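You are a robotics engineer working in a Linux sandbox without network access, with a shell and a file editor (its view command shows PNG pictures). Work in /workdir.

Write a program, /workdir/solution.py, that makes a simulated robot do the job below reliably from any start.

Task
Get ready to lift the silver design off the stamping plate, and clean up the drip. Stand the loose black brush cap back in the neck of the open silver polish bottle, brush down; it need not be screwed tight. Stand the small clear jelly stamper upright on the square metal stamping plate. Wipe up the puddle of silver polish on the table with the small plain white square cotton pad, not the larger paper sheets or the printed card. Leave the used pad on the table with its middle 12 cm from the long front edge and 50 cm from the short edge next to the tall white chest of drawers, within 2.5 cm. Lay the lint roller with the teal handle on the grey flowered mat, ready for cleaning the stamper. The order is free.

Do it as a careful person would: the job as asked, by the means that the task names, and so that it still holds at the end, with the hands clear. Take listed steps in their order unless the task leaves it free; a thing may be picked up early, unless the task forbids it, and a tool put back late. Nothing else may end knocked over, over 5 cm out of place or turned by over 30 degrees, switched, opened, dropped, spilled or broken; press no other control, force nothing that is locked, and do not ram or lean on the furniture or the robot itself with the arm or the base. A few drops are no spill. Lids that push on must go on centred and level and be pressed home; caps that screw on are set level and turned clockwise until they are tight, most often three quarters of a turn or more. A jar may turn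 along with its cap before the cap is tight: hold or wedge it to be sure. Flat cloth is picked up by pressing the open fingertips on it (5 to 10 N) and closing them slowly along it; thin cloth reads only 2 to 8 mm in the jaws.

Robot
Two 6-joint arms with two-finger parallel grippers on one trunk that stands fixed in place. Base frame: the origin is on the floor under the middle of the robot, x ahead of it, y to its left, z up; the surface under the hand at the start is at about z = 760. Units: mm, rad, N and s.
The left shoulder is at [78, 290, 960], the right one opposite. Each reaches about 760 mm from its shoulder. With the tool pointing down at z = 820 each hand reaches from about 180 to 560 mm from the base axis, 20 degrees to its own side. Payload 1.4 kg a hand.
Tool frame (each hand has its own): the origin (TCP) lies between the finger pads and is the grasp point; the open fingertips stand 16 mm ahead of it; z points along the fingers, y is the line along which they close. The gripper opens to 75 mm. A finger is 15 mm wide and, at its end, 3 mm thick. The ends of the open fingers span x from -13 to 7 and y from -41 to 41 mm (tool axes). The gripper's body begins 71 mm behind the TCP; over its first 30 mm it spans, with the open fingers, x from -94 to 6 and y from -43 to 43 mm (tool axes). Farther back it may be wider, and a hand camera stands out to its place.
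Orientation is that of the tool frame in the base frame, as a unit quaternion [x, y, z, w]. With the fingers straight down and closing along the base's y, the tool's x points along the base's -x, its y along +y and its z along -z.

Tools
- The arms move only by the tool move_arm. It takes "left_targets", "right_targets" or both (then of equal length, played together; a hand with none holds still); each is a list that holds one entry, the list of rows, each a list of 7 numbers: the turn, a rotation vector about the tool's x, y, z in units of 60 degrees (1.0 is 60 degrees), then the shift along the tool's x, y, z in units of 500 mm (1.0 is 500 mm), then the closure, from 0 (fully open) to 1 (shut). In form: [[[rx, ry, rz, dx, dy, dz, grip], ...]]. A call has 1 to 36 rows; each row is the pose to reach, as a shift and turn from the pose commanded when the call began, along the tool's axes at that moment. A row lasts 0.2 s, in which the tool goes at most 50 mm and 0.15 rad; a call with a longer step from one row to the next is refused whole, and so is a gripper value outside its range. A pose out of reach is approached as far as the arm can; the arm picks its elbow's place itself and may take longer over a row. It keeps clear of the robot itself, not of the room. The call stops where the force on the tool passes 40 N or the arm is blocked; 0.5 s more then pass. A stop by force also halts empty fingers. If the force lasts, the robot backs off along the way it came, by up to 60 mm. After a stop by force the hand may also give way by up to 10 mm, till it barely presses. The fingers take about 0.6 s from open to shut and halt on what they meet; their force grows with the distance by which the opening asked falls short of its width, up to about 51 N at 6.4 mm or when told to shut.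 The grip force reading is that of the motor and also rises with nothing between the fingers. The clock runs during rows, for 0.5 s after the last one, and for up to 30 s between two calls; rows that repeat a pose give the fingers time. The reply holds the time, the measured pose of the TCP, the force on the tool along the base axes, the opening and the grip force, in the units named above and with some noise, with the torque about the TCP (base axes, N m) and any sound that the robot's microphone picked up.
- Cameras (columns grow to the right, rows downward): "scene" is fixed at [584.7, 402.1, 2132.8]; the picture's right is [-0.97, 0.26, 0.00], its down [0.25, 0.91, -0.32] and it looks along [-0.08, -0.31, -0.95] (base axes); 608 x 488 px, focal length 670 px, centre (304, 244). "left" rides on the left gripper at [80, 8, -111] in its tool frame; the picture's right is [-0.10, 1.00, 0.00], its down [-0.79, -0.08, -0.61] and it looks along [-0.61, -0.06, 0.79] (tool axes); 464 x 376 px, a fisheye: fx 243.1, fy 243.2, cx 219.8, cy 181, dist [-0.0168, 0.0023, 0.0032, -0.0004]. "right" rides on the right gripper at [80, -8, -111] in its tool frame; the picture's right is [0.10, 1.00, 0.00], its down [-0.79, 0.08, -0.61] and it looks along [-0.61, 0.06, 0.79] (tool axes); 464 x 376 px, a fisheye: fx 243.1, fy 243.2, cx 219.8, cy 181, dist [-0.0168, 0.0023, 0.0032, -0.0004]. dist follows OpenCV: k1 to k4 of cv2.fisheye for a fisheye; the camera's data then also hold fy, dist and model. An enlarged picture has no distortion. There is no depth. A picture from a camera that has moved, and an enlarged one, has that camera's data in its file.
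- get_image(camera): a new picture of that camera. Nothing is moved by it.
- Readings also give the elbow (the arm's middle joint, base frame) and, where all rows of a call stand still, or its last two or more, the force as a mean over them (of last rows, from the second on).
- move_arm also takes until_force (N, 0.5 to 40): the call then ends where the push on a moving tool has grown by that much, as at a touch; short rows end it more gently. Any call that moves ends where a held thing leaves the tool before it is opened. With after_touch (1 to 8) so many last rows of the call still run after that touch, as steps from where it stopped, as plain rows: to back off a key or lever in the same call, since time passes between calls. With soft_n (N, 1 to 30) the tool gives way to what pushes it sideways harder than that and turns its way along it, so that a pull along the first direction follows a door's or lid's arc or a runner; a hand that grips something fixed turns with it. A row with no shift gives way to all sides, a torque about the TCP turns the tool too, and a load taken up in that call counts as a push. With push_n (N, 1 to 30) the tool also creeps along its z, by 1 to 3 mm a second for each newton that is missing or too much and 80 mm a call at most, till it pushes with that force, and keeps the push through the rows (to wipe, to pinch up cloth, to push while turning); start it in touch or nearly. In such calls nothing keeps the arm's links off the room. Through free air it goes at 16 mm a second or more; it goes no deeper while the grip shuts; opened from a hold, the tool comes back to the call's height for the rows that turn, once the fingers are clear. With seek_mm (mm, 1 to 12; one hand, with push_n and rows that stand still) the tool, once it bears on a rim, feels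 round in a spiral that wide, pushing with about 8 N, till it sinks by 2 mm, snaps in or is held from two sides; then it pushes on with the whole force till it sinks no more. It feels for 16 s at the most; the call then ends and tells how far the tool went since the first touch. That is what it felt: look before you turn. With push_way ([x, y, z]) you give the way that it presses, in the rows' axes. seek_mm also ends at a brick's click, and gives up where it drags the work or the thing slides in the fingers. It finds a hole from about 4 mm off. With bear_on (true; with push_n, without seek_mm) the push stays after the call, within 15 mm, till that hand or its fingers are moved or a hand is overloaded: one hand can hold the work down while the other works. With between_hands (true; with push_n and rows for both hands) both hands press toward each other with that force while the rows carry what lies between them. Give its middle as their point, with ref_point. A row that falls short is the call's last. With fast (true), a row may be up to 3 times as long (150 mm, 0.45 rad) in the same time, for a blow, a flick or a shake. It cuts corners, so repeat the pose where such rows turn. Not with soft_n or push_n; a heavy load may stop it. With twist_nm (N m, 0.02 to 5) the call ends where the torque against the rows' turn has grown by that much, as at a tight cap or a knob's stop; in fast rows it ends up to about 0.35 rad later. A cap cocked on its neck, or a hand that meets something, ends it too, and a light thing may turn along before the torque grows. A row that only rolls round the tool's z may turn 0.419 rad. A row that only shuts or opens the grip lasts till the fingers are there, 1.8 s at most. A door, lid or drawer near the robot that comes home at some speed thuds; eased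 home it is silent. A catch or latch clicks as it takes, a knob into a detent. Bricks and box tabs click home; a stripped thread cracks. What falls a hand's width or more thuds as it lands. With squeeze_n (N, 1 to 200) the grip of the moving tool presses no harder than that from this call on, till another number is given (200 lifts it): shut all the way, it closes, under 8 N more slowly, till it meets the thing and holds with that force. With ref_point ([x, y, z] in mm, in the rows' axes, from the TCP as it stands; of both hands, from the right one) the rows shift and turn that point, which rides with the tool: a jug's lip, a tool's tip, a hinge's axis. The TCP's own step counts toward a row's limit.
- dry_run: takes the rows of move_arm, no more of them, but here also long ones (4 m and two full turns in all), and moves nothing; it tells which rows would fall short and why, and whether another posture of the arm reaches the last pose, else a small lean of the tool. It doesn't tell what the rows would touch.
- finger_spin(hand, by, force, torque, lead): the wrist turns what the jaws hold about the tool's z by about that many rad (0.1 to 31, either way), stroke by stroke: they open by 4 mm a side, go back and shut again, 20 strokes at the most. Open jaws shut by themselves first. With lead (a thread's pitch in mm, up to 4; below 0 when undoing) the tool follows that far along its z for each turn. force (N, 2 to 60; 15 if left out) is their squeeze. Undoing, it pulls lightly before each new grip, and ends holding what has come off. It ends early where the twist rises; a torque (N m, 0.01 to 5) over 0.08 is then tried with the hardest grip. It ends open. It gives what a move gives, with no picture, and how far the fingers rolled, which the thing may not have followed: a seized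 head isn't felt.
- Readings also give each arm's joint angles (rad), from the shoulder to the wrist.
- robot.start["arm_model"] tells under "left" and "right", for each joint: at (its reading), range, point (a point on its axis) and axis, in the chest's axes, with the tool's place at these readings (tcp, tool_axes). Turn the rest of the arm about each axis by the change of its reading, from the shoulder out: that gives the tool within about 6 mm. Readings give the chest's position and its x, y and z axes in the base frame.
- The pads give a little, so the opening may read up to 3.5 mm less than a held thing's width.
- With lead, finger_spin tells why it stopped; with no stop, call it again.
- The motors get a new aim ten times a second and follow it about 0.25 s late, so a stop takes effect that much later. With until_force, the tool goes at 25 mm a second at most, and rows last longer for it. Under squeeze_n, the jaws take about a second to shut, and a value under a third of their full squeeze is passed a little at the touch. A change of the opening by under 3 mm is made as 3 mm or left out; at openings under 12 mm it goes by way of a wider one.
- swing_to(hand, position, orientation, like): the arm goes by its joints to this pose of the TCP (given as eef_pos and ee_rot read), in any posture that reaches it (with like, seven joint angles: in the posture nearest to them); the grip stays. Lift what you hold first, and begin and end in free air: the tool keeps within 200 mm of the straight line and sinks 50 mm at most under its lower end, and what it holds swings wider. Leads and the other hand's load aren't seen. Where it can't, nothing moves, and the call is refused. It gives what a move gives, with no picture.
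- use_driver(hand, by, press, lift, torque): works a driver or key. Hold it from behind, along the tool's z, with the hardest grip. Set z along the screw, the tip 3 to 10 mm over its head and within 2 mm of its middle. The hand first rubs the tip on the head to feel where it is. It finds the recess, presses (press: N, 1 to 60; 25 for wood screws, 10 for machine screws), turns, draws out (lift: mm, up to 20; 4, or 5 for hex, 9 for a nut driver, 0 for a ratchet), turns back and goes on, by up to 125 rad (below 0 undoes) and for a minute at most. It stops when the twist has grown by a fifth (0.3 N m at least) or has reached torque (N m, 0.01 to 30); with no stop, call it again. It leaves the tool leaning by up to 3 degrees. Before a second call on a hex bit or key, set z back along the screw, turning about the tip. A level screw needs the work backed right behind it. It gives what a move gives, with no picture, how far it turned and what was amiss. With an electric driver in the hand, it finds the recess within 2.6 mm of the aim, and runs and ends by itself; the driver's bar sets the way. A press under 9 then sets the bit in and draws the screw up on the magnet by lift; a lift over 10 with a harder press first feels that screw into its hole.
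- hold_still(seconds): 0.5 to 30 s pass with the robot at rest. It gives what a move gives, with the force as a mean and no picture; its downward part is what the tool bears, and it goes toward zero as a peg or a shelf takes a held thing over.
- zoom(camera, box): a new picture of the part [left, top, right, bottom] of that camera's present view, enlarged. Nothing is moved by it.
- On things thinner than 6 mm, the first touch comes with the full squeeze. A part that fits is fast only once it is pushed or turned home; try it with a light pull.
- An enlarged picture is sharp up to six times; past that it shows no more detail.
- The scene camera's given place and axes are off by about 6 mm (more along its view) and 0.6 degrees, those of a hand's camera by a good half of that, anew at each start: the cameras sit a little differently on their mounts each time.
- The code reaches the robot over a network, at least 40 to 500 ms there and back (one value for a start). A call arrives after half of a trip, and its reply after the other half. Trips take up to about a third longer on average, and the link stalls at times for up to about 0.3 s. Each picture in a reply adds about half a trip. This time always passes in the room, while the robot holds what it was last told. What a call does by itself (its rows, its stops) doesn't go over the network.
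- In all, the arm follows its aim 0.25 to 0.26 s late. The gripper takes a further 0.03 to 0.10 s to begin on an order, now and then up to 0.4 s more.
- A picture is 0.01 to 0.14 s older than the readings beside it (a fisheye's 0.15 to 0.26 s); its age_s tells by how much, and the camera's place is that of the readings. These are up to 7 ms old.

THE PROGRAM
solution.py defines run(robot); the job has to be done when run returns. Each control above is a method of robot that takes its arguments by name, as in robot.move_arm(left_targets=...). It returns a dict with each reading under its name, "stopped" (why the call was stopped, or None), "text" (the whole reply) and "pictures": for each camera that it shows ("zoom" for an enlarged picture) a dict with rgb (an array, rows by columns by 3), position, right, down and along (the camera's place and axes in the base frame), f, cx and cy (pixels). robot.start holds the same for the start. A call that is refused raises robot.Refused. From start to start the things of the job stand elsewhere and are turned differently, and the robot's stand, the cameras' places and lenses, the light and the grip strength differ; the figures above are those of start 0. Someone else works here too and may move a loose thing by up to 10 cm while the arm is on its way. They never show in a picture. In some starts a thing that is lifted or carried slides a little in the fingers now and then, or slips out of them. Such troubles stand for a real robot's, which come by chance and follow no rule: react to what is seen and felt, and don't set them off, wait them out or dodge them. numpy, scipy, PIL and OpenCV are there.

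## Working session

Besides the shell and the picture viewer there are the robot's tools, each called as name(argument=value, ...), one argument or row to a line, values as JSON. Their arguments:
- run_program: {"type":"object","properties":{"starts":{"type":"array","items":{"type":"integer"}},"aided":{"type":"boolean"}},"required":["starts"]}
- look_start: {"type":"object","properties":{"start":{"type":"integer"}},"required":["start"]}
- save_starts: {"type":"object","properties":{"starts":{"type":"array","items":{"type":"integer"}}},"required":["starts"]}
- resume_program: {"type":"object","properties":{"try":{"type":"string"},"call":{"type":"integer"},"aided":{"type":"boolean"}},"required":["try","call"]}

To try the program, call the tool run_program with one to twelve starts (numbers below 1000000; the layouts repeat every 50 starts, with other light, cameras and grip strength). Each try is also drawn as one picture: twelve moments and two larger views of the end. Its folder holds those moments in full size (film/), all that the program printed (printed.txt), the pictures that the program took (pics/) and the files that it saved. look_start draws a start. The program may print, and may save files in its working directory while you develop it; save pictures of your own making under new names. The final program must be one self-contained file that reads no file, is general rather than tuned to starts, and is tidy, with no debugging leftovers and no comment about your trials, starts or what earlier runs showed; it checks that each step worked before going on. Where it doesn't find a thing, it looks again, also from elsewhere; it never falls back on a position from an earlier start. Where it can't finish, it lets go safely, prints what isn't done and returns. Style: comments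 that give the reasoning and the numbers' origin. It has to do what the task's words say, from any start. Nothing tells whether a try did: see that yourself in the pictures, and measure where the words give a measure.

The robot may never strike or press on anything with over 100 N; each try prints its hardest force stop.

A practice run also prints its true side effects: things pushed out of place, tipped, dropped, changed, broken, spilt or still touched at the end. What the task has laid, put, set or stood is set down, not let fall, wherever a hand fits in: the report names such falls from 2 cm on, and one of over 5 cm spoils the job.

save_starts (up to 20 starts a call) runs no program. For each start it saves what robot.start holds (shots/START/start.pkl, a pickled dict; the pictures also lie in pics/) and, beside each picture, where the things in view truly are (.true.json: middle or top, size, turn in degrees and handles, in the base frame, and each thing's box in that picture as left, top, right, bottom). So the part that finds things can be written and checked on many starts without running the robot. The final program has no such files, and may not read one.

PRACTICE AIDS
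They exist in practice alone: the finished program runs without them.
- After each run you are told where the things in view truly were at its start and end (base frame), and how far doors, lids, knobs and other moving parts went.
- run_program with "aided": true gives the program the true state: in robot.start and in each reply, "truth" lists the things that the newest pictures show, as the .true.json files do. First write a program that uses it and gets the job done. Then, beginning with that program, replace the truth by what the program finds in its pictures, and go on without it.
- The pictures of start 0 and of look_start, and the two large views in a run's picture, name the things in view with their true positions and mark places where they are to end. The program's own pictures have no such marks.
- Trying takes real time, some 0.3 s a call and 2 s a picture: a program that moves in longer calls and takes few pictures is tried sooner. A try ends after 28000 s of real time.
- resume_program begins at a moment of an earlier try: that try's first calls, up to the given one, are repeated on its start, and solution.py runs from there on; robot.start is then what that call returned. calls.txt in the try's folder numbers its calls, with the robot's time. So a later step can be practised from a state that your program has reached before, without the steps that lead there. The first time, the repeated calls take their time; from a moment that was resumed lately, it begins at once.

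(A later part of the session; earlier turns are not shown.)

View /workdir/v/b.png

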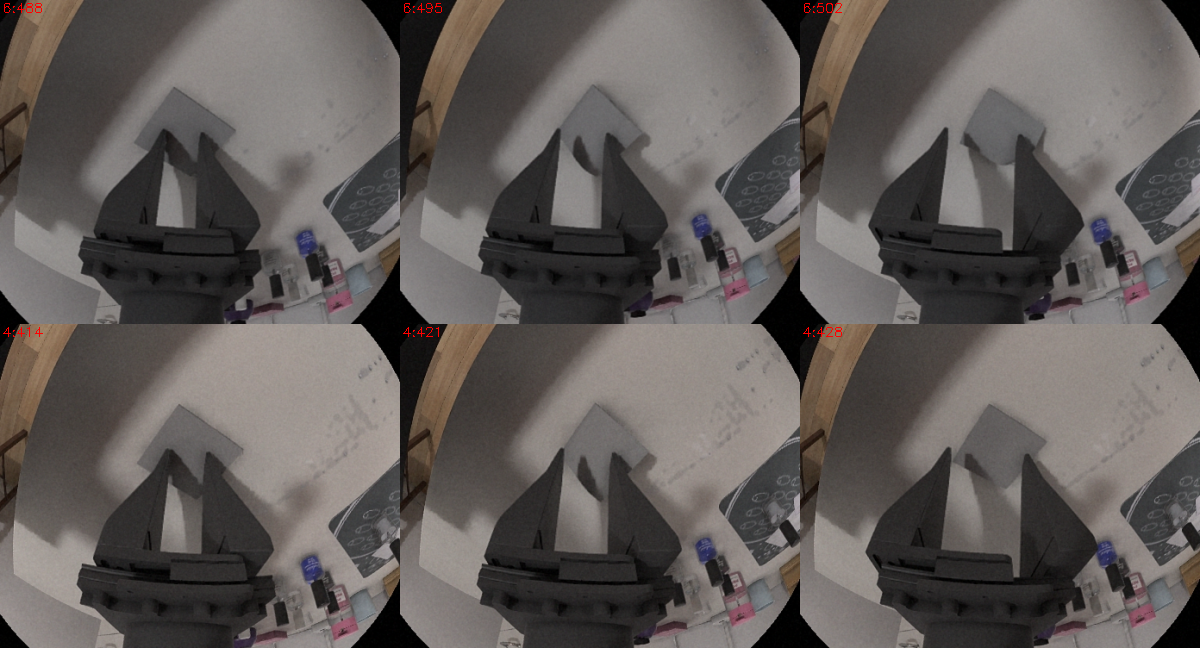

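```bash
cd /workdir; grep -B16 "does not get" runs/048_start2/log.txt | cut -c1-170; grep -B16 "does not get" runs/048_start7/log.txt | cut -c1-170;  grep -B8 "stamper is not where" runs/048_start3/log.txt | cut -c1-170
```

```text
[219]   approach z 817 [ 0.3 -0.3  0.1] 0.1deg
[222]   settle x1 z 808 [0.8 0.  0.7]
[231]   settle x3 z 801 [-0.1  0.5 -2. ]
[232]   jaws 0 31.9
[238]   travelled, height 13 w 31.9
[239]    grip slip [ 0.1 -0.2 -0.2] -0.1 q 0.40 w 31.9
[240]    fit the plate moved [-1.1  0.6] [-0.4] score 0.28 reach 3 camz 837
[243]   approach z 812 [-10.3   7.5 -10.7] 1.2deg
[244]    grip slip [-0.   0.1  0. ] 0.0 q 0.45 w 31.9
[253]    no locate at [663.    2.5 861.8]
[257]   travelled, height 13 w 31.9
[260]   approach z 811 [ 3.5 -3.1  8.6] 0.2deg
[261]    grip slip [-0.1 -0.1 -0.1] 1.0 q 0.42 w 31.9
[264]   settle x1 z 805 [ 0.3 -2.3  2.6]
[267]   settle x1 z 797 [ 1.6 -1.3  2.3]
[268]   jaws 50.0 49.9
[271] Could not stand the stamper on the plate this time: the left hand does not get to where it is sent
[372]    fit the lint roller moved [ 0.  -0.2] [-0.2] score 0.70 reach 3 camz 949
[375]   approach z 799 [-2.6  2.  -0.5] 0.9deg
[378]   settle x1 z 790 [ 0.4  0.5 -1.8]
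[384]   settle x2 z 783 [0.3 0.7 0.1]
[385]   jaws 0 16.5
[391]   travelled, height 93 w 14.8
[392]    grip slip [0. 0. 0.] 0.0 q 0.18 w 14.8
[395]   approach z 796 [ 1.9 -3.1 10.1] 0.3deg
[396]    grip slip [-7.3  0.4  9.2] 3.2 q 0.33 w 14.8
[399]   settle x1 z 801 [ 1.5 -2.   1.3]
[409]   travelled, height 96 w 14.8
[412]   approach z 806 [-0.1 -1.3  4.3] 2.1deg
[413]    grip slip [-0.  -0.1 -0. ] 0.1 q 0.42 w 14.8
[416]   settle x1 z 800 [0.3 0.4 1.9]
[422]   settle x2 z 792 [3.2 0.9 4.2]
[423]   jaws 44.0 43.8
[426] Could not lay the lint roller on the mat this time: the left hand does not get to where it is sent
[186]   jaws 40.0 40.0
[187]  TOP 836.5 q 1.04 true [  0.   0. 804.] tilt 0 bottle [568.0, 129.0, 785.0]
[206] SURVEY capped bottle [-81.   29.3] | plate [-7.7 11.8 36.8] | stamper [-27.9 101.8] | lint roller [-356.1  263.1  -61.4] | cotton pad [-249.  -149.5    8. ] stands 
[206] ERRAND the stamper left cost 0.4 lean at place 35 grip [  0.   0. 801.] goal [  -7.7   11.8 -760. ] 7
[210]    fit the stamper moved [0.  0.4] [] score 0.30 reach 3 camz 916
[210]    fit the stamper moved [12.9 -8.6] [] score 0.17 reach 12 camz 916
[213]   approach z 836 [-0.1  1.2  4.2] 0.5deg
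[214]    fit the stamper moved [-0.1  0. ] [] score 0.25 reach 3 camz 881
[217] Could not stand the stamper on the plate this time: the stamper is not where it was
```

```bash
cd /workdir; python t74.py 048_start2 228 258; python - <<'E'
import dev
for run,a,b in (('048_start2',228,272),):
  C=dev.calls(run);last=None
  for n in range(a,b):
    T=[t for t in C[n][2].get('truth') or [] if 'stamper' in t['name']]
    if T and T[0]!=last: print(n,C[n][0],T[0]['centre'],T[0].get('tilt'));last=T[0]
E
grep "ERRAND" runs/048_start2/log.txt;  python t74.py 048_start7 388 408
```

```text
229 2 cmd [ 1.1 -0.7  3.1] pos [671.  182.8 786.7] F [-15.1, 4.2, 0.9] [0.26, 1.2, 0.82, 0.48, 1.92, 0.41] {} 
232 3 cmd [0. 0. 0.] pos [671.1 183.  787.1] F [-4.0, -0.4, 1.1] [0.26, 1.2, 0.82, 0.48, 1.92, 0.41] {'squeeze_n': 20} 
235 5 cmd [-0.9  0.  25.9] pos [664.8 184.5 793.8] F [-4.1, 0.8, -2.7] [0.26, 1.19, 0.81, 0.54, 1.92, 0.41] {} 
236 13 cmd [ -20.3 -165.4   -5.5] pos [648.8  17.1 806.3] F [4.6, -1.7, 0.1] [0.47, 1.39, 0.39, 0.66, 1.71, 0.18] {} 
241 5 cmd [-21.    8.7 -43.5] pos [645.4  18.3 789.7] F [-0.2, -0.1, 3.2] [0.47, 1.43, 0.36, 0.68, 1.71, 0.18] {} 
245 6 cmd [11.2 -7.8  4.6] pos [652.1  15.5 787.5] F [-1.6, 0.6, 3.4] [0.47, 1.47, 0.29, 0.68, 1.72, 0.18] {} 
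248 3 cmd [-3.7 -1.4  6.1] pos [652.5  14.7 788.5] F [5.3, -1.6, 1.1] [0.48, 1.46, 0.32, 0.66, 1.72, 0.18] {} 
251 4 cmd [ 2.8 -4.3  6.1] pos [665.6   3.8 825. ] F [-1.5, 2.1, 6.4] [0.48, 1.44, 0.25, 0.65, 1.72, 0.18] {} 
254 4 cmd [-35.3  17.4 -40.2] pos [634.3  19.7 762.6] F [4.5, -2.7, 1.9] [0.48, 1.49, 0.32, 0.72, 1.73, 0.18] {} 
255 14 cmd [ 51.7 154.4  70.6] pos [661.3 182.  795.1] F [-11.2, 2.8, -0.7] [0.26, 1.18, 0.83, 0.54, 1.93, 0.42] {} 
228 get_image [662.0, 178.0, 784.0] 0
235 move_arm [655.0, 180.0, 790.0] 2
236 move_arm [633.0, 16.0, 805.0] 1
237 hold_still [629.0, 18.0, 799.0] 0
240 get_image [629.0, 18.0, 799.0] 0
241 move_arm [627.0, 20.0, 787.0] 1
245 move_arm [642.0, 14.0, 785.0] 1
247 get_image [642.0, 14.0, 785.0] 0
248 move_arm [635.0, 17.0, 785.0] 1
251 move_arm [643.0, 9.0, 785.0] 0
252 hold_still [647.0, 6.0, 785.0] 0
253 get_image [647.0, 6.0, 785.0] 1
254 move_arm [641.0, 9.0, 785.0] 0
255 move_arm [651.0, 179.0, 791.0] 1
256 hold_still [656.0, 177.0, 797.0] 0
258 move_arm [665.0, 175.0, 805.0] 1
262 move_arm [662.0, 176.0, 793.0] 0
263 hold_still [662.0, 176.0, 793.0] 0
265 move_arm [664.0, 177.0, 784.0] 1
266 hold_still [663.0, 177.0, 784.0] 1
268 move_arm [664.0, 177.0, 784.0] 0
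[50] ERRAND the brush cap right cost 1.9 lean at place 52 grip [-12.4  -4.2 783.3] goal [-314.1  720.1   57.2] -72
[208] ERRAND the stamper left cost 2.5 lean at place 45 grip [  0.   0. 801.] goal [  -8.8   11.6 -760. ] -30
[282] ERRAND the stamper left cost 3.2 lean at place 50 grip [  0.   0. 801.] goal [  -8.9   11.7 -760. ] -8
[339] ERRAND the lint roller left cost 3.5 lean at place 30 grip [-42.   0. 783.] goal [ -38.6  102.  -760. ] 38
388 19 cmd [-17.1   7.3 106.9] pos [294.7 205.6 880.6] F [-1.0, 0.3, -3.2] [0.55, 0.52, 1.74, 1.29, 1.74, -0.35] {} 
389 19 cmd [277.8 -71.4  -9.5] pos [568.4 131.9 873.7] F [2.7, -2.4, -0.1] [0.51, 1.0, 0.88, 1.17, 1.95, -1.84] {} 
393 34 cmd [ 23.3  -4.2 -80.3] pos [592.7 126.2 802.4] F [-12.0, 6.6, 0.7] [0.5, 1.2, 0.78, 1.04, 1.96, -1.85] {} 
397 3 cmd [-0.2  4.9 -4.5] pos [593.8 129.1 799.1] F [-12.0, 6.5, 1.3] [0.49, 1.21, 0.78, 1.03, 1.96, -1.85] {} 
400 4 cmd [-1.6  2.1 -9.2] pos [596.2 130.  798.2] F [0.9, -2.7, 3.3] [0.49, 1.22, 0.78, 1.03, 1.96, -1.85] {} 
403 4 cmd [-4.   1.5 -8.3] pos [596.2 130.2 797.6] F [-1.0, 0.4, 4.5] [0.49, 1.23, 0.76, 1.04, 1.97, -1.85] {} 
406 18 cmd [-12.8  -0.2 102.4] pos [570.3 143.9 863.2] F [1.7, -0.3, -3.8] [0.49, 1.09, 0.76, 1.27, 1.97, -1.84] {} 
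407 19 cmd [-278.4   64.4   25.6] pos [295.1 204.  889.1] F [-0.8, 0.4, -1.6] [0.56, 0.54, 1.69, 1.35, 1.76, -0.33] {} 
```

```bash
cd /workdir; cat > t76.py <<'E'
import dev,sys
run,name,a,b=sys.argv[1],sys.argv[2],int(sys.argv[3]),int(sys.argv[4])
C=dev.calls(run);last=None
for n in range(a,min(b,len(C))):
    T=[t for t in C[n][2].get('truth') or [] if name in t['name'] and 'centre' in t]
    if T and T[0]!=last: print(n,C[n][0],T[0]['centre'],T[0].get('tilt'),T[0].get('turn',T[0].get('yaw')));last=T[0]
E
python t76.py 048_start7 roller 380 426; python t75.py 048_start7:387,392,396,405,413,422
```

```text
380 hold_still [296.0, 218.0, 783.0] 0 125.0
385 move_arm [296.0, 218.0, 783.0] 0 125.0
388 move_arm [281.0, 225.0, 862.0] 6 125.0
389 move_arm [586.0, 147.0, 858.0] 7 45.0
393 move_arm [610.0, 140.0, 788.0] 6 45.0
394 hold_still [610.0, 140.0, 788.0] 6 45.0
397 move_arm [611.0, 143.0, 785.0] 6 45.0
400 move_arm [614.0, 144.0, 784.0] 6 45.0
403 move_arm [614.0, 144.0, 784.0] 6 45.0
404 hold_still [614.0, 144.0, 784.0] 6 45.0
406 move_arm [587.0, 161.0, 848.0] 11 46.0
407 move_arm [281.0, 223.0, 872.0] 5 125.0
410 move_arm [295.0, 217.0, 792.0] 5 125.0
414 move_arm [296.0, 218.0, 784.0] 5 125.0
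417 move_arm [299.0, 219.0, 783.0] 4 125.0
418 hold_still [299.0, 220.0, 783.0] 4 125.0
420 move_arm [300.0, 219.0, 783.0] 11 125.0
423 move_arm [297.0, 222.0, 783.0] 5 125.0
```

View /workdir/v/b.png

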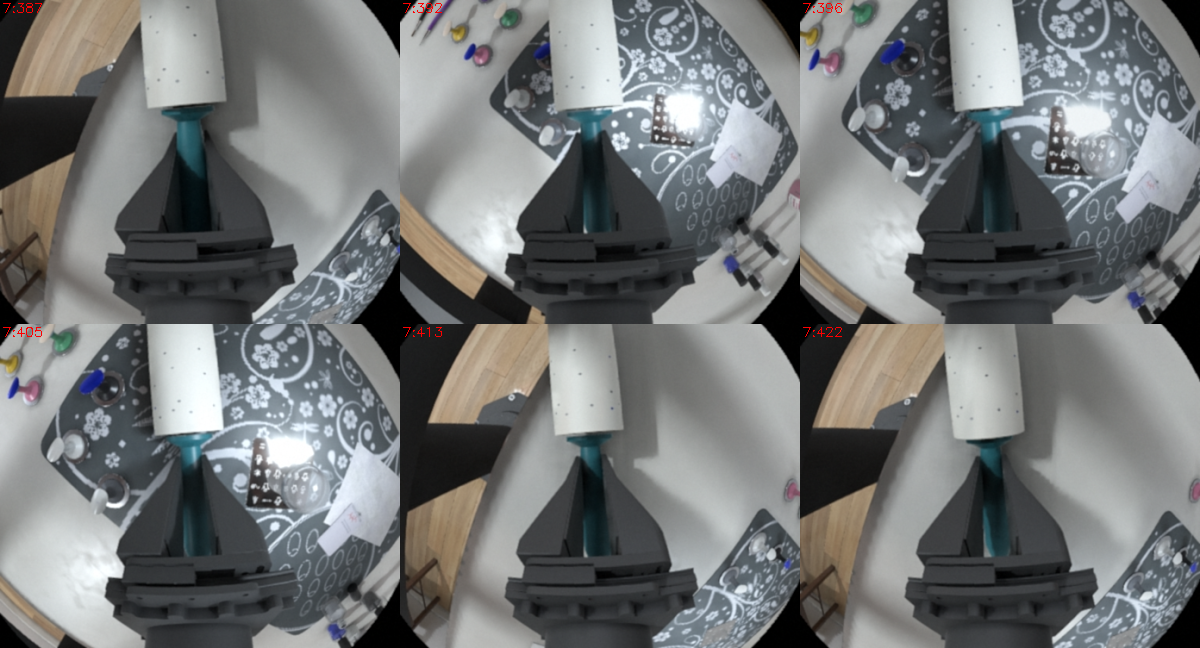

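```bash
cd /workdir; python - <<'E'
import glob,re,numpy as np
for f in sorted(glob.glob('runs/0[34]*/log.txt')):
    name=None;out=[]
    for l in open(f):
        if 'ERRAND' in l: name=l.split('ERRAND')[1].split()[1]
        m=re.search(r'\[(\d+)\]\s+grip slip \[(.*?)\] (\S+) q (\S+) w (\S+)',l)
        if m:
            v=np.array(m[2].split(),float)
            if np.linalg.norm(v)>3 or abs(float(m[3]))>6 or float(m[4])<.25: out.append(f'{name}@{m[1]} {v} {m[3]} q{m[4]} w{m[5]}')
    if out: print(f[5:-8],' | '.join(out)[:420])
E
```

```text
039_start8 brush@96 [-2.  -0.3  4.1] 2.0 q0.51 w15.0
040_start1 stamper@273 [ 0.8 -0.3 -1.6] 2.0 q0.23 w31.6 | lint@335 [0. 0. 0.] 0.0 q0.14 w17.9 | lint@339 [0. 0. 0.] 0.0 q0.17 w17.9
040_start3 brush@81 [-0.7 -0.2 -0.8] -11.0 q0.39 w15.4 | brush@89 [ 2.5 -0.1  1.2] 27.8 q0.37 w15.4 | brush@150 [-1.2 -0.   2.2] -11.2 q0.37 w14.8
040_start8 brush@93 [ 0.2 -0.8  0.2] -12.0 q0.39 w15.1 | brush@101 [0.5 0.5 0.3] 24.1 q0.31 w14.8 | brush@162 [-0.5 -0.5  0.3] -9.6 q0.45 w14.8 | stamper@230 [0. 0. 0.] 0.0 q0.20 w32.1
048_start0 brush@157 [-5.4  0.1  4.1] 0.4 q0.58 w16.0
048_start2 brush@85 [ 1.4 -0.3  0.1] 10.0 q0.30 w15.8 | brush@108 [-0.5 -0.1 -0.4] -8.2 q0.63 w15.8 | brush@189 [1.5 0.  0.5] 15.8 q0.34 w15.8
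048_start3 stamper@264 [-0.3 -0.2 -0.6] 2.3 q0.24 w31.6
048_start6 lint@335 [-0.5  0.7 -0.6] 0.6 q0.23 w17.8 | lint@339 [-0.2  0.1 -0.1] 0.6 q0.24 w17.8
048_start7 brush@80 [-2.6 -0.1  4. ] 1.7 q0.55 w15.1 | brush@193 [0. 0. 0.] 0.0 q0.06 w15.4 | brush@200 [ 2.5 -0.6  2.5] 34.8 q0.24 w15.4 | brush@204 [0. 0. 0.] 0.0 q0.16 w15.4 | brush@211 [0. 0. 0.] 0.0 q0.17 w15.4 | brush@245 [0. 0. 0.] 0.0 q0.13 w15.4 | lint@392 [0. 0. 0.] 0.0 q0.18 w14.8 | lint@396 [-7.3  0.4  9.2] 3.2 q0.33 w14.8
048_start8 brush@182 [-8.2 -0.1 -5.8] -0.9 q0.65 w15.3 | brush@195 [-2.3  0.1  2.6] -13.6 q0.52 w15.3 | lint@361 [ 4.1 -0.2  2.8] -12.0 q0.23 w17.8
```

```bash
cd /workdir; cat > t77.py <<'E'
import dev,glob,numpy as np,cv2,pickle
from PIL import Image
M=dev.load();np.set_printoptions(precision=2,suppress=True,linewidth=200)
V=[]
for f in sorted(glob.glob('runs/04[08]*/views.pkl')):
    run=f.split('/')[1]
    for v in dev.views(run,M):
        if v.tag=='grip' and v.extra['name'] in('the lint roller','the stamper'): v.run=run;V.append(v)
pickle.dump([dict(v.__dict__) for v in V],open('gripviews.pkl','wb'))
ims=[]
for v in V:
    if v.extra['name']!='the lint roller': continue
    p,R=v.extra['grip'];w=v.placed(*v.extra['mount']);eye=p+R@w.C
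    lines=[(l-p)@R for l in M.ROLLER.lines(np.zeros(3),eye)];E=M.Edges(w,1.2)
    print(v.run,v.extra['n'],np.array([E.score([l]) for l in lines]),p)
    im=cv2.resize(v.rgb,None,fx=1,fy=1)
    for l in lines: cv2.polylines(im,[np.int32(w.pixels(l)*8)],False,(255,0,0),1,cv2.LINE_AA,3)
    im=im[:300,80:360].copy();cv2.putText(im,f'{v.run[4:]}:{v.extra["n"]}',(2,12),0,.45,(255,255,0));ims.append(im)
ims=ims[1::2][:15]
while len(ims)%5: ims.append(0*ims[0])
Image.fromarray(np.vstack([np.hstack(ims[i:i+5]) for i in range(0,len(ims),5)])).save('v/b.png')
E
python t77.py
```

```text
040_start1 335 [-0.12  0.04  0.02 -0.13  0.33  0.12  0.  ] [-41.67  -0.   781.64]
040_start1 339 [-0.15  0.03 -0.06 -0.02  0.1   0.11  0.  ] [-41.67  -0.   781.64]
040_start3 264 [0.76 0.55 0.69 0.1  0.01 0.31 0.47] [-39.44   0.05 780.11]
040_start3 268 [ 0.76  0.61 -0.05  0.1   0.06  0.24  0.7 ] [-39.02   0.   779.83]
040_start5 405 [0.44 0.43 0.23 0.43 0.5  0.85 0.  ] [-26.13  -0.2  781.05]
040_start5 409 [0.45 0.48 0.14 0.52 0.64 0.92 0.  ] [-26.38  -0.15 780.9 ]
040_start8 289 [ 0.82  0.63  0.57 -0.11 -0.21  0.01  0.23] [-55.03   0.3  783.16]
040_start8 294 [ 0.55  0.74  0.62 -0.17 -0.15 -0.02  0.34] [-54.52   0.35 783.22]
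048_start0 347 [0.31 0.58 0.2  0.2  0.28 1.04 0.  ] [-27.78  -0.15 781.28]
048_start0 352 [0.36 0.49 0.53 0.34 0.72 1.09 0.  ] [-27.81  -0.25 780.5 ]
048_start13 309 [0.57 0.5  0.01 0.43 0.35 0.83 0.  ] [-29.44  -0.55 778.7 ]
048_start13 313 [0.56 0.46 0.01 0.49 0.64 0.94 0.  ] [-29.87  -0.5  778.71]
048_start19 245 [0.44 0.48 0.39 0.42 0.34 0.9  0.  ] [-27.4   -0.4  783.84]
048_start19 249 [0.53 0.45 0.33 0.63 0.65 1.18 0.  ] [-27.59  -0.55 783.37]
048_start2 367 [0.67 0.65 0.24 0.52 0.28 0.69 0.  ] [-41.25  -0.4  783.17]
048_start2 372 [0.7  0.6  0.04 0.56 0.68 0.78 0.  ] [-41.3   -0.5  783.18]
048_start3 323 [ 0.85  0.38  0.38  0.11 -0.    0.42  0.09] [-42.31   0.3  781.57]
048_start3 327 [ 0.7   0.4   0.56  0.17 -0.05  0.33  0.17] [-42.21   0.2  781.26]
048_start4 259 [0.42 0.55 0.12 0.17 0.54 0.83 0.  ] [-27.66  -0.3  780.82]
048_start4 263 [0.45 0.53 0.08 0.48 0.68 0.83 0.  ] [-28.13  -0.3  780.74]
048_start6 335 [-0.06 -0.04  0.24  0.63  0.73  0.86  0.  ] [-43.45   0.65 782.27]
048_start6 339 [-0.09 -0.03 -0.02  0.64  0.75  0.8   0.  ] [-43.39   0.7  782.08]
048_start7 392 [0.09 0.27 0.36 0.01 0.08 0.1  0.  ] [-28.06   0.   782.53]
048_start7 396 [0.22 0.44 0.2  0.7  0.92 0.86 0.  ] [-25.66   0.35 794.04]
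048_start7 413 [0.12 0.35 0.3  0.93 0.8  0.77 0.  ] [-25.61   0.3  794.03]
048_start7 464 [0.43 0.63 0.13 0.32 0.29 0.73 0.  ] [-30.54  -0.25 783.12]
048_start7 468 [0.54 0.57 0.   0.48 0.68 0.76 0.  ] [-30.83  -0.45 783.2 ]
048_start8 361 [ 0.72  0.72  0.42 -0.17 -0.03  0.02  0.3 ] [-54.64   0.2  784.67]
048_start8 366 [ 0.61  0.74  0.28 -0.02 -0.11  0.1   0.27] [-54.84   0.3  784.45]
048_start8 370 [ 0.62  0.76  0.35 -0.1  -0.1   0.04  0.3 ] [-54.77   0.35 784.52]
```

View /workdir/v/b.png

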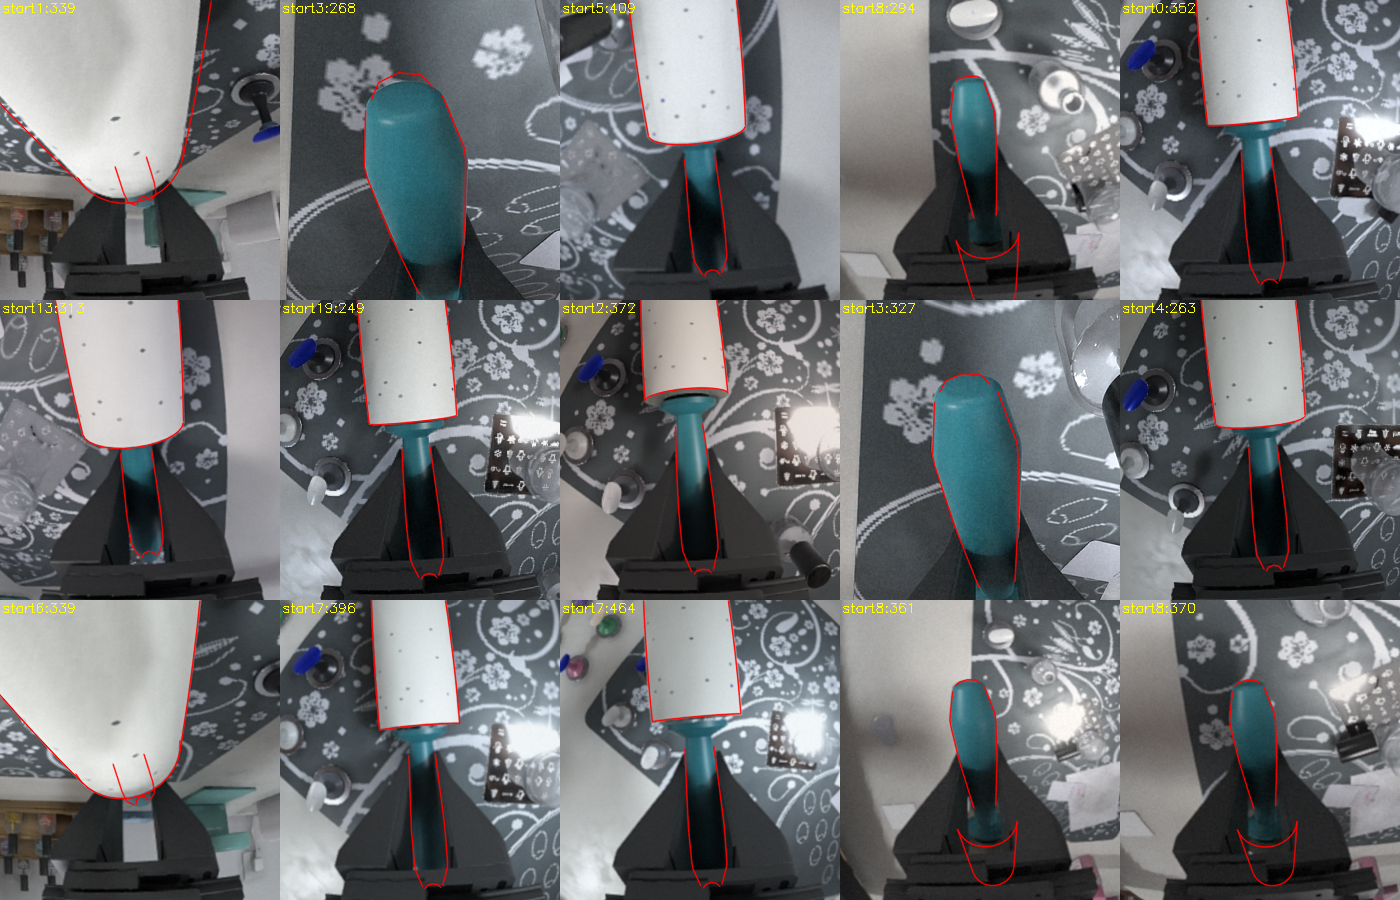

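```bash
cd /workdir; cat t19.py; cat t18.py | head -40; cat > t78.py <<'E'
import dev,numpy as np,pickle,sys
M=dev.load();np.set_printoptions(precision=2,suppress=True,linewidth=200)
def job(run):
    J=M.Job(dev.Replay(run));J.survey=M.Survey(J.mat,{});return J
if __name__=='__main__':
    J=job('048_start10');S=J.survey;print(S[M.ROLLER][:2],np.degrees(S[M.ROLLER][2]))
    e=M.RollerErrand.__new__(M.RollerErrand);e.survey=S;e.x=S[M.ROLLER];e.obstacles=S.obstacles(M.ROLLER);e.targets=e.goals();print('goals',len(e.targets[0]))
    arm=J.arms[1];p,R,c=e.grips(arm);P=M.compose(M.frame(e.x),(p,R));st=M.stretch(arm,*P);cr=M.crowding(arm,*P,44,e.obstacles);q,sp=arm.solve(*P)
    for k in range(len(c)):
        if np.isfinite(c[k]) and k%2==0: print(p[k,0],'way',np.sign(R[k,0,0]),'z',R[k,:,2],f'{c[k]:.1f} st {st[k]:.1f} cr {cr[k]:.1f}',q[k])
E
python t78.py | cut -c1-140 | head -70
```

```text
from t18 import *
import copy
mat,V,c,yaw,T,m0,W=fake(RUNS[1]);S0=Survey(mat,None)
class R: pass
def arms():
    r=R();r.start=pickle.load(open('shots/2/start.pkl','rb'));return [Arm(r,s) for s in ('right','left')]
A=arms();bare0=None
def shifted(s):
    T={}
    for cam in ['scene','left','right']:
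        for o in json.load(open(f'shots/{s}/pics/000_{cam}.true.json'))['things']: T[o['name']]=o
    m=np.array(T['flowered work mat']['centre']);d=(m-c)*[1,1,0]
    S=copy.copy(S0);S.mat=copy.copy(S0.mat);S.mat.centre=c+d
    S.places={k:(None if v is None else v+np.r_[d[:2],0][:len(v)]) for k,v in S0.places.items()}
    S.stands=[x+d[:2] for x in S0.stands];S.clutter=[((lambda f:lambda p:f(p-d))(f),t) for f,t in S0.clutter]
    S.near=copy.copy(S0.near);S.near.points=S0.near.points+d
    S.places[BOTTLE]=np.array(T['silver stamping polish']['centre'][:2]);S.places[STAMPER]=np.array(T['jelly stamper']['centre'][:2])
    # the pale patches of the old picture stay, which only makes it harder
    if 'lint roller' in T:
        a=np.array(T['lint roller']['centre']);b=np.array(T['sticky roll']['centre']) if 'sticky roll' in T else None
        y=np.arctan2(*(b-a)[1::-1]) if b is not None else np.radians(T['lint roller']['yaw']);S.places[ROLLER]=np.r_[a[:2],y]
    else: del S.places[ROLLER]
    return S,m
for s in map(int,sys.argv[1:]) if sys.argv[1:] else range(30):
    S,m=shifted(s);line=f'{s:2d} {m[:2].astype(int)}'
    for E in (CapErrand,StamperErrand,RollerErrand):
        if S[E.SHAPE] is None: continue
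        t=time.time()
        try:
            e=E(A,S);R_=compose(e.goal,e.grip)[1];line+=f' | {e.arm.side[0]} {e.cost:.1f} lean {np.degrees(np.arccos(-R_[2,2])):.0f}'
            if E is RollerErrand: line+=f' s {e.grip[0][0]:.0f} at {(e.goal[0]-m)[:2].round()} {np.degrees(np.arctan2(e.goal[1][1,0],e.goal[1][0,0])):.0f} n {len(e.targets[2])}'
        except Trouble as x: line+=' | NONE'
        line+=f' {time.time()-t:.0f}s'
        if E is CapErrand: S.places[CAPPED]=S[BOTTLE];del S.places[BOTTLE],S.places[CAP]
        if E is StamperErrand: S.places[STAMPER]=S[PLATE][:2]
    print(line,flush=True)
from data import *
class Sc:
    def __init__(s,V): s.V=V
    def cover(s,o,step): return tag(s.V,'wide','front') if step>.6 else tag(s.V,'mat')
def fake(run):
    V,c,yaw,T,m,W=load(run)
    mat=Mat.__new__(Mat);mat.centre=c;mat.yaw=yaw;mat.views=tag(V,'mat');mat.scene=Sc(V);mat.refresh=lambda:None
    return mat,V,c,yaw,T,m,W
if __name__=='__main__':
  ims=[]
  for run in RUNS[:12]:
    mat,V,c,yaw,T,m,W=fake(run);t=time.time()
    S=Survey(mat,None);P=S.puddles()
    e=table_edge(tag(V,'wide'),W(m+[-220,-300,-1]),np.array([-1.,0,0]),150)
    print(run[9:],[k.name for k,v in S.places.items() if v is None],len(S.stands),[(len(p),(p.mean(0)-c)[:2].round().tolist()) for p in P],e and (((e[0]-c)@turn(2,yaw))[0].round(1),round(np.degrees(np.arctan2(-e[1][1],-e[1][0])-yaw),1)),f'{time.time()-t:.0f}s')
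    if run in (RUNS[0],RUNS[8],RUNS[9],RUNS[11]):
        im=bright(S.wide.view.rgb,.8).astype(float)
        for d,top in S.obstacles(): k=d(S.wide.points)<=0.01;im[k]=im[k]*.6+.4*np.array([0,255,0] if top<780 else [255,160,0] if top<840 else [255,0,0])
        k=S.bare_mat()(S.wide.points)>4;im[k]=im[k]*.6+[0,0,100]
        ims.append(cv2.resize(im.astype(np.uint8),None,fx=.6,fy=.6,interpolation=cv2.INTER_AREA))
  save('v/a.png',tile(ims,2))
[234.25 255.85] -62.92674450711497
goals 881
-42.0 way -1.0 z [ 0.5   0.   -0.87] 0.7 st 0.0 cr inf [-0.26 -0.12  2.84  0.33  1.03 -1.35]
-42.0 way -1.0 z [ 0.34  0.   -0.94] 0.5 st 0.0 cr inf [-0.08 -0.11  2.8   0.34  1.22 -1.18]
-42.0 way -1.0 z [ 0.17  0.   -0.98] 0.4 st 0.0 cr inf [ 0.08 -0.04  2.74  0.38  1.39 -1.03]
-56.0 way -1.0 z [ 0.57  0.   -0.82] 1.0 st 0.0 cr inf [-0.45 -0.07  2.83  0.4   0.93 -1.57]
-56.0 way -1.0 z [ 0.42  0.   -0.91] 0.9 st 0.0 cr inf [-0.26 -0.13  2.82  0.37  1.11 -1.36]
-56.0 way -1.0 z [ 0.26  0.   -0.97] 0.7 st 0.0 cr inf [-0.07 -0.1   2.79  0.38  1.3  -1.18]
-56.0 way -1.0 z [ 0.09  0.   -1.  ] 0.7 st 0.0 cr inf [ 0.09 -0.01  2.72  0.41  1.46 -1.03]
-70.0 way -1.0 z [ 0.5   0.   -0.87] 1.3 st 0.0 cr inf [-0.45 -0.1   2.82  0.43  1.01 -1.57]
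-70.0 way -1.0 z [ 0.34  0.   -0.94] 1.1 st 0.0 cr inf [-0.25 -0.13  2.81  0.41  1.2  -1.36]
-70.0 way -1.0 z [ 0.17  0.   -0.98] 1.0 st 0.0 cr inf [-0.07 -0.09  2.78  0.41  1.38 -1.18]
-70.0 way -1.0 z [ 0.  0. -1.] 1.0 st 0.0 cr inf [ 0.09  0.02  2.72  0.44  1.54 -1.03]
-70.0 way -1.0 z [-0.17  0.   -0.98] 1.0 st 0.0 cr inf [ 0.22  0.15  2.63  0.49  1.67 -0.9 ]
-28.0 way 1.0 z [-0.26  0.   -0.97] 0.2 st inf cr inf [0.09 0.03 2.67 0.61 1.76 2.12]
-28.0 way 1.0 z [-0.09  0.   -1.  ] 0.2 st 0.3 cr inf [-0.08 -0.05  2.76  0.5   1.62  1.94]
-28.0 way 1.0 z [ 0.09 -0.   -1.  ] 0.2 st 0.0 cr inf [-0.26 -0.06  2.82  0.39  1.45  1.76]
-28.0 way 1.0 z [ 0.26 -0.   -0.97] 0.2 st 0.0 cr inf [-0.44  0.01  2.85  0.31  1.27  1.58]
-28.0 way 1.0 z [ 0.42 -0.   -0.91] 0.3 st 0.0 cr inf [-0.61  0.15  2.84  0.24  1.1   1.39]
-42.0 way 1.0 z [-0.5   0.   -0.87] 0.7 st inf cr inf [0.22 0.19 2.55 0.78 1.93 2.31]
-42.0 way 1.0 z [-0.34  0.   -0.94] 0.5 st inf cr inf [0.09 0.05 2.66 0.65 1.83 2.14]
-42.0 way 1.0 z [-0.17  0.   -0.98] 0.4 st 0.3 cr inf [-0.07 -0.05  2.74  0.54  1.7   1.95]
-42.0 way 1.0 z [-0.  0. -1.] 0.4 st 0.0 cr inf [-0.25 -0.08  2.8   0.45  1.54  1.76]
-42.0 way 1.0 z [ 0.17 -0.   -0.98] 0.4 st 0.0 cr inf [-0.44 -0.04  2.83  0.37  1.36  1.57]
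-42.0 way 1.0 z [ 0.34 -0.   -0.94] 0.5 st 0.0 cr inf [-0.62  0.08  2.83  0.31  1.19  1.38]
-42.0 way 1.0 z [ 0.5  -0.   -0.87] 0.6 st 0.0 cr inf [-0.77  0.25  2.8   0.29  1.04  1.2 ]
-42.0 way 1.0 z [ 0.64 -0.   -0.77] 0.8 st 0.0 cr inf [-0.89  0.45  2.73  0.31  0.91  1.02]
-56.0 way 1.0 z [-0.57  0.   -0.82] 1.0 st inf cr inf [0.22 0.23 2.54 0.82 1.99 2.34]
-56.0 way 1.0 z [-0.42  0.   -0.91] 0.9 st inf cr inf [0.09 0.08 2.64 0.69 1.9  2.16]
-56.0 way 1.0 z [-0.26  0.   -0.97] 0.7 st 0.4 cr inf [-0.06 -0.03  2.73  0.58  1.78  1.96]
-56.0 way 1.0 z [-0.09  0.   -1.  ] 0.7 st 0.0 cr inf [-0.25 -0.09  2.79  0.49  1.62  1.77]
-56.0 way 1.0 z [ 0.09 -0.   -1.  ] 0.6 st 0.0 cr inf [-0.45 -0.07  2.82  0.41  1.45  1.57]
-56.0 way 1.0 z [ 0.26 -0.   -0.97] 0.7 st 0.0 cr inf [-0.63  0.03  2.83  0.36  1.28  1.38]
-56.0 way 1.0 z [ 0.42 -0.   -0.91] 0.8 st 0.0 cr inf [-0.79  0.18  2.79  0.33  1.12  1.2 ]
-56.0 way 1.0 z [ 0.57 -0.   -0.82] 1.0 st 0.0 cr inf [-0.92  0.37  2.73  0.36  0.99  1.02]
-56.0 way 1.0 z [ 0.71 -0.   -0.71] 1.2 st 0.0 cr inf [-1.01  0.57  2.64  0.43  0.88  0.84]
-70.0 way 1.0 z [-0.5   0.   -0.87] 1.3 st inf cr inf [0.1  0.11 2.63 0.72 1.97 2.18]
-70.0 way 1.0 z [-0.34  0.   -0.94] 1.1 st 0.6 cr inf [-0.06 -0.02  2.72  0.61  1.85  1.98]
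-70.0 way 1.0 z [-0.17  0.   -0.98] 1.0 st 0.0 cr inf [-0.24 -0.09  2.78  0.52  1.71  1.78]
-70.0 way 1.0 z [-0.  0. -1.] 1.0 st 0.0 cr inf [-0.44 -0.1   2.82  0.45  1.54  1.57]
-70.0 way 1.0 z [ 0.17 -0.   -0.98] 1.0 st 0.0 cr inf [-0.64 -0.02  2.82  0.4   1.36  1.38]
-70.0 way 1.0 z [ 0.34 -0.   -0.94] 1.1 st 0.0 cr inf [-0.8   0.12  2.79  0.37  1.21  1.19]
-70.0 way 1.0 z [ 0.5  -0.   -0.87] 1.2 st 0.0 cr inf [-0.94  0.3   2.73  0.39  1.07  1.02]
-70.0 way 1.0 z [ 0.64 -0.   -0.77] 1.4 st 0.0 cr inf [-1.04  0.49  2.64  0.45  0.96  0.85]
```

```bash
cd /workdir; cat > t79.py <<'E'
from t78 import *
import cv2
from PIL import Image
J=job('048_start10');S=J.survey
v=J.mat.scene.view;C=dev.calls('048_start10')
im=S.wide.view.rgb.copy()
a=cv2.resize(im,None,fx=.8,fy=.8)
b=cv2.resize(np.array(Image.open('runs/048_start10/pics/000_scene.png').convert('RGB')),None,fx=1.05,fy=1.05)
for z,col in ((760,(0,255,0)),(880,(255,0,0))):
    P=np.array([[165,-420,z],[165,420,z],[-75,420,z],[-75,-420,z]],float);cv2.polylines(b,[np.int32(v.pixels(P)*1.05)],True,col,1)
h=min(a.shape[0],b.shape[0]);Image.fromarray(np.hstack([a[:h],b[:h]])).save('v/b.png')
E
python t79.py
```

```text
(no output)
```

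View /workdir/v/b.png

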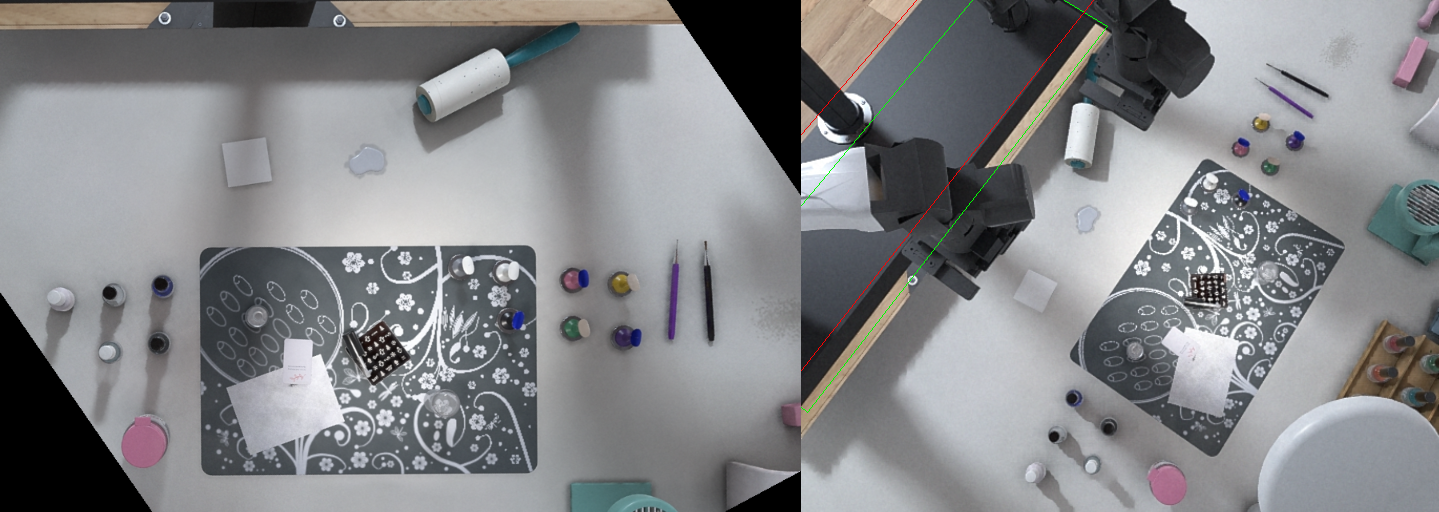

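```bash
cd /workdir; cat > t80.py <<'E'
import dev,numpy as np,cv2,pickle
from PIL import Image
M=dev.load();np.set_printoptions(precision=1,suppress=True,linewidth=200)
ims=[]
for run in ('048_start7','048_start0'):
  V=[v for v in dev.views(run,M) if v.tag=='fit' and v.extra['name']=='the lint roller' or v.tag=='edge']
  seen=set()
  for v in V:
    if tuple(v.C) in seen: continue
    seen.add(tuple(v.C));print(run,v.tag,v.C)
    im=cv2.resize((255*(v.rgb/255.)**.5).astype(np.uint8),None,fx=1,fy=1)
    for z,col in ((760,(0,255,0)),(880,(255,0,0))):
        P=M.polyline(np.array([[-75,-420,z],[165,-420,z],[165,420,z],[-75,420,z]],float),60)
        ok=((P-v.C)@v.R[:,2]>0)
        for q in v.pixels(P[ok]): cv2.circle(im,tuple(np.int32(q)),1,col,-1)
    ims.append(im)
ims=[ims[i] for i in (0,1,4,5,6,7)]
Image.fromarray(np.vstack([np.hstack(ims[i:i+3]) for i in range(0,len(ims),3)])).save('v/b.png')
E
python t80.py
```

```text
048_start7 fit [295.6 219.9 980.4]
048_start7 fit [296.5 219.4 949.3]
048_start7 fit [292.6 227.5 980.9]
048_start7 fit [299.  224.7 949.2]
048_start7 edge [ 322.6 -346.3 1102.1]
048_start0 fit [354.1 293.8 979.2]
048_start0 fit [358.7 294.6 949.3]
048_start0 edge [ 330.1 -354.6 1097.5]
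```

View /workdir/v/b.png

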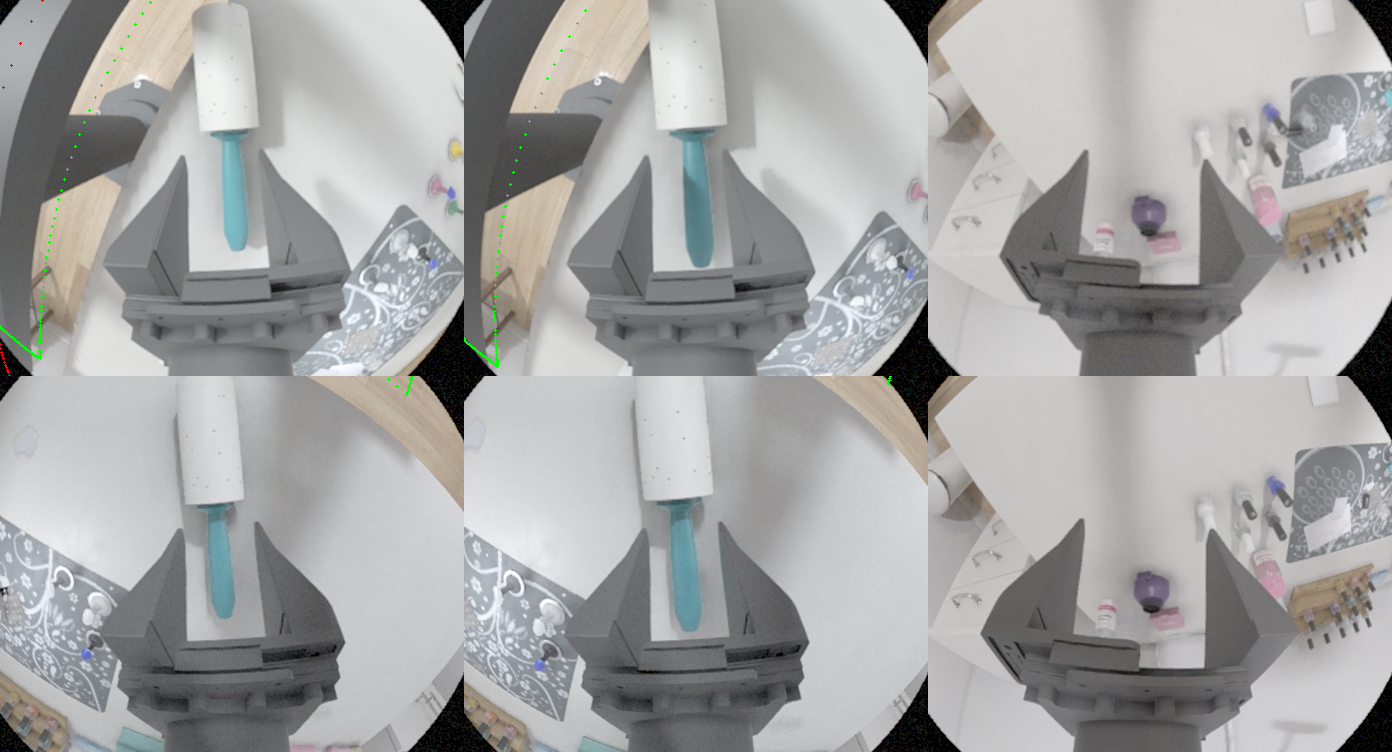

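```bash
cd /workdir; cat > t81.py <<'E'
import dev,numpy as np,cv2,pickle
from PIL import Image
M=dev.load();np.set_printoptions(precision=1,suppress=True,linewidth=200)
ims=[]
def add(v,y):
    x,z=np.meshgrid(np.arange(0,260,1.),np.arange(1000,740,-1.));P=np.stack([x,0*x+y,z],-1)
    im=(255*(v.sample(P)/255.)**.5).astype(np.uint8)*(v.inset(P)>0)[...,None].astype(np.uint8);ims.append(im);print(v.C)
for run,name,ks,y in (('048_start7','the lint roller',(0,1),120),('048_start6','the cotton pad',(0,1,-1,-2,-3),-200)):
  V=[v for v in dev.views(run,M) if v.tag=='fit' and v.extra['name']==name]
  V=list({tuple(v.C):v for v in V}.values())
  for k in ks: add(V[k],y)
import t78
J=M.Job(dev.Replay('048_start7'));v=M.View(dev.reply('048_start7',0)['pictures']['scene']).placed(J.mat.scene.view.C,J.mat.scene.view.R);add(v,-300)
g=[M.grey(i) for i in ims];e=np.max([np.hypot(*np.gradient(cv2.GaussianBlur(a,(0,0),1)))*12 for a in g],0).clip(0,255).astype(np.uint8)
big=cv2.resize(np.dstack([e]*3),None,fx=2,fy=2)
for k in range(0,260,20): cv2.putText(big,str(k),(2*k,515),0,.35,(255,255,0));cv2.putText(big,str(1000-k),(0,2*k),0,.35,(255,255,0))
Image.fromarray(np.hstack([np.vstack([np.hstack(ims[:4]),np.hstack(ims[4:8])]),big])).save('v/b.png')
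E
python t81.py
```

```text
[295.6 219.9 980.4]
[296.5 219.4 949.3]
[295.  -48.3 948.7]
[292.2 -49.7 914.2]
[ 231.7 -152.2  909.2]
[ 238.4 -149.5  890.5]
[ 234.4 -149.9  889.1]
[ 375.6   159.9  1807.75]
```

View /workdir/v/b.png

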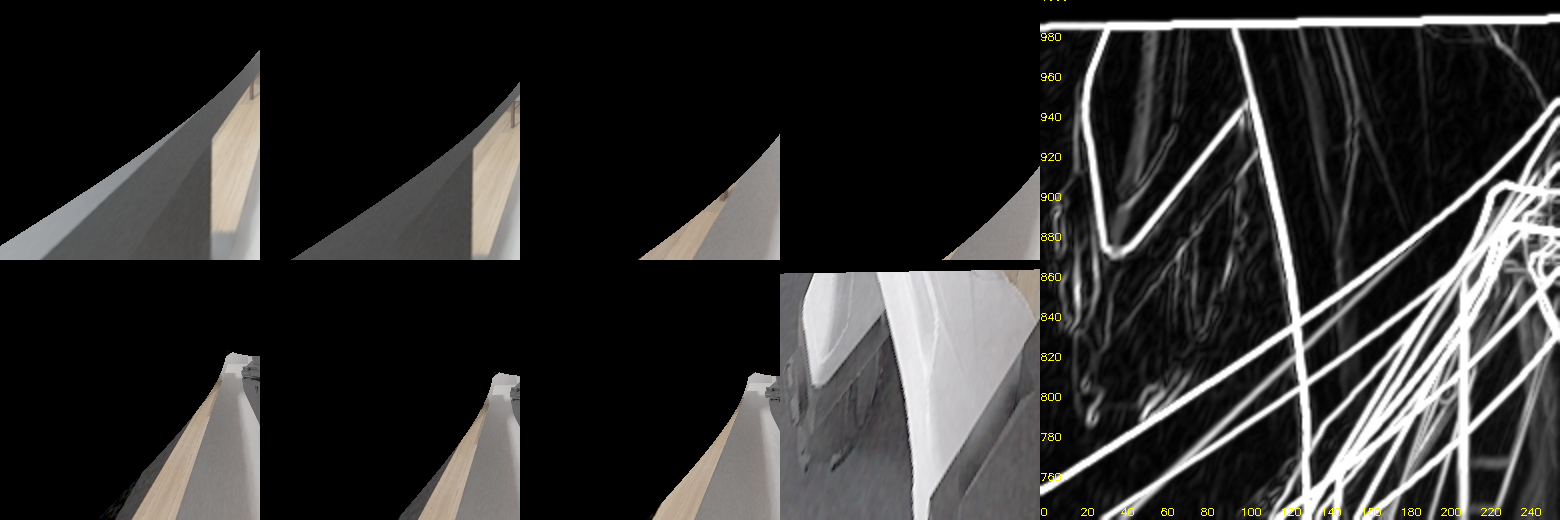

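```bash
cd /workdir; cat > t81.py <<'E'
import dev,numpy as np,cv2,pickle
from PIL import Image
M=dev.load();np.set_printoptions(precision=1,suppress=True,linewidth=200)
def prof(v,y,z):
    x=np.arange(0,260,1.);P=np.stack([x[None]+np.zeros((21,1)),y+np.arange(-10,11.)[:,None]+0*x,z+np.zeros((21,260))],-1)
    g=np.log(M.grey(v.sample(P)).mean(0)+5);d=np.gradient(cv2.GaussianBlur(g[None],(0,0),1.5)[0])
    print(v.C,[(int(x[k]),round(float(d[k]),3)) for k in range(1,259) if abs(d[k])>.008 and abs(d[k])>=max(abs(d[k-1]),abs(d[k+1]))])
V=[v for v in dev.views('048_start7',M) if v.tag=='fit' and v.extra['name']=='the lint roller']
for v in (V[0],V[4]): prof(v,160,860)
for run in ('048_start10','048_start0','048_start2','048_start3'):
    R=dev.Replay(run);J=M.Job(R);v=J.mat.scene.picture();prof(v,120,860);prof(v,-120,860)
Image.fromarray(v.rgb).save('v/b.png')
E
python t81.py
```

```text
[295.6 219.9 980.4] [(167, -0.223), (211, -0.037), (238, 0.15)]
[292.6 227.5 980.9] [(167, -0.211), (210, -0.049), (231, 0.161)]
[ 564.9 -107.3 1770.4] [(161, -0.137), (168, 0.009), (186, 0.321), (192, -0.009), (209, -0.019), (212, 0.015), (216, -0.131)]
[ 564.9 -107.3 1770.4] [(162, -0.173), (188, 0.206), (214, -0.009), (218, 0.012)]
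[ 584.7  402.1 2143.1] [(161, -0.109), (180, -0.055), (191, 0.009), (196, -0.012), (207, -0.01), (216, 0.01), (232, 0.011), (253, 0.275)]
[ 584.7  402.1 2143.1] [(162, -0.039), (175, -0.009), (181, 0.235), (192, -0.013), (196, 0.035), (209, -0.013), (214, 0.01), (222, 0.009), (233, 0.008), (240, -0.009), (255, -0.039)]
[ 508.5   29.9 1810.7] [(173, -0.119), (194, 0.165)]
[ 508.5   29.9 1810.7] [(174, -0.113), (194, 0.295), (209, -0.032), (212, 0.055), (233, -0.01), (237, 0.009), (241, -0.013), (251, 0.011)]
[ 525.5  232.9 1843.3] [(168, -0.155), (190, -0.02), (199, -0.01), (236, -0.009), (257, -0.019)]
[ 525.5  232.9 1843.3] [(168, -0.067), (188, 0.261), (205, 0.009), (209, -0.015), (212, 0.033), (223, -0.016), (228, 0.01), (237, 0.012), (253, -0.009)]
```

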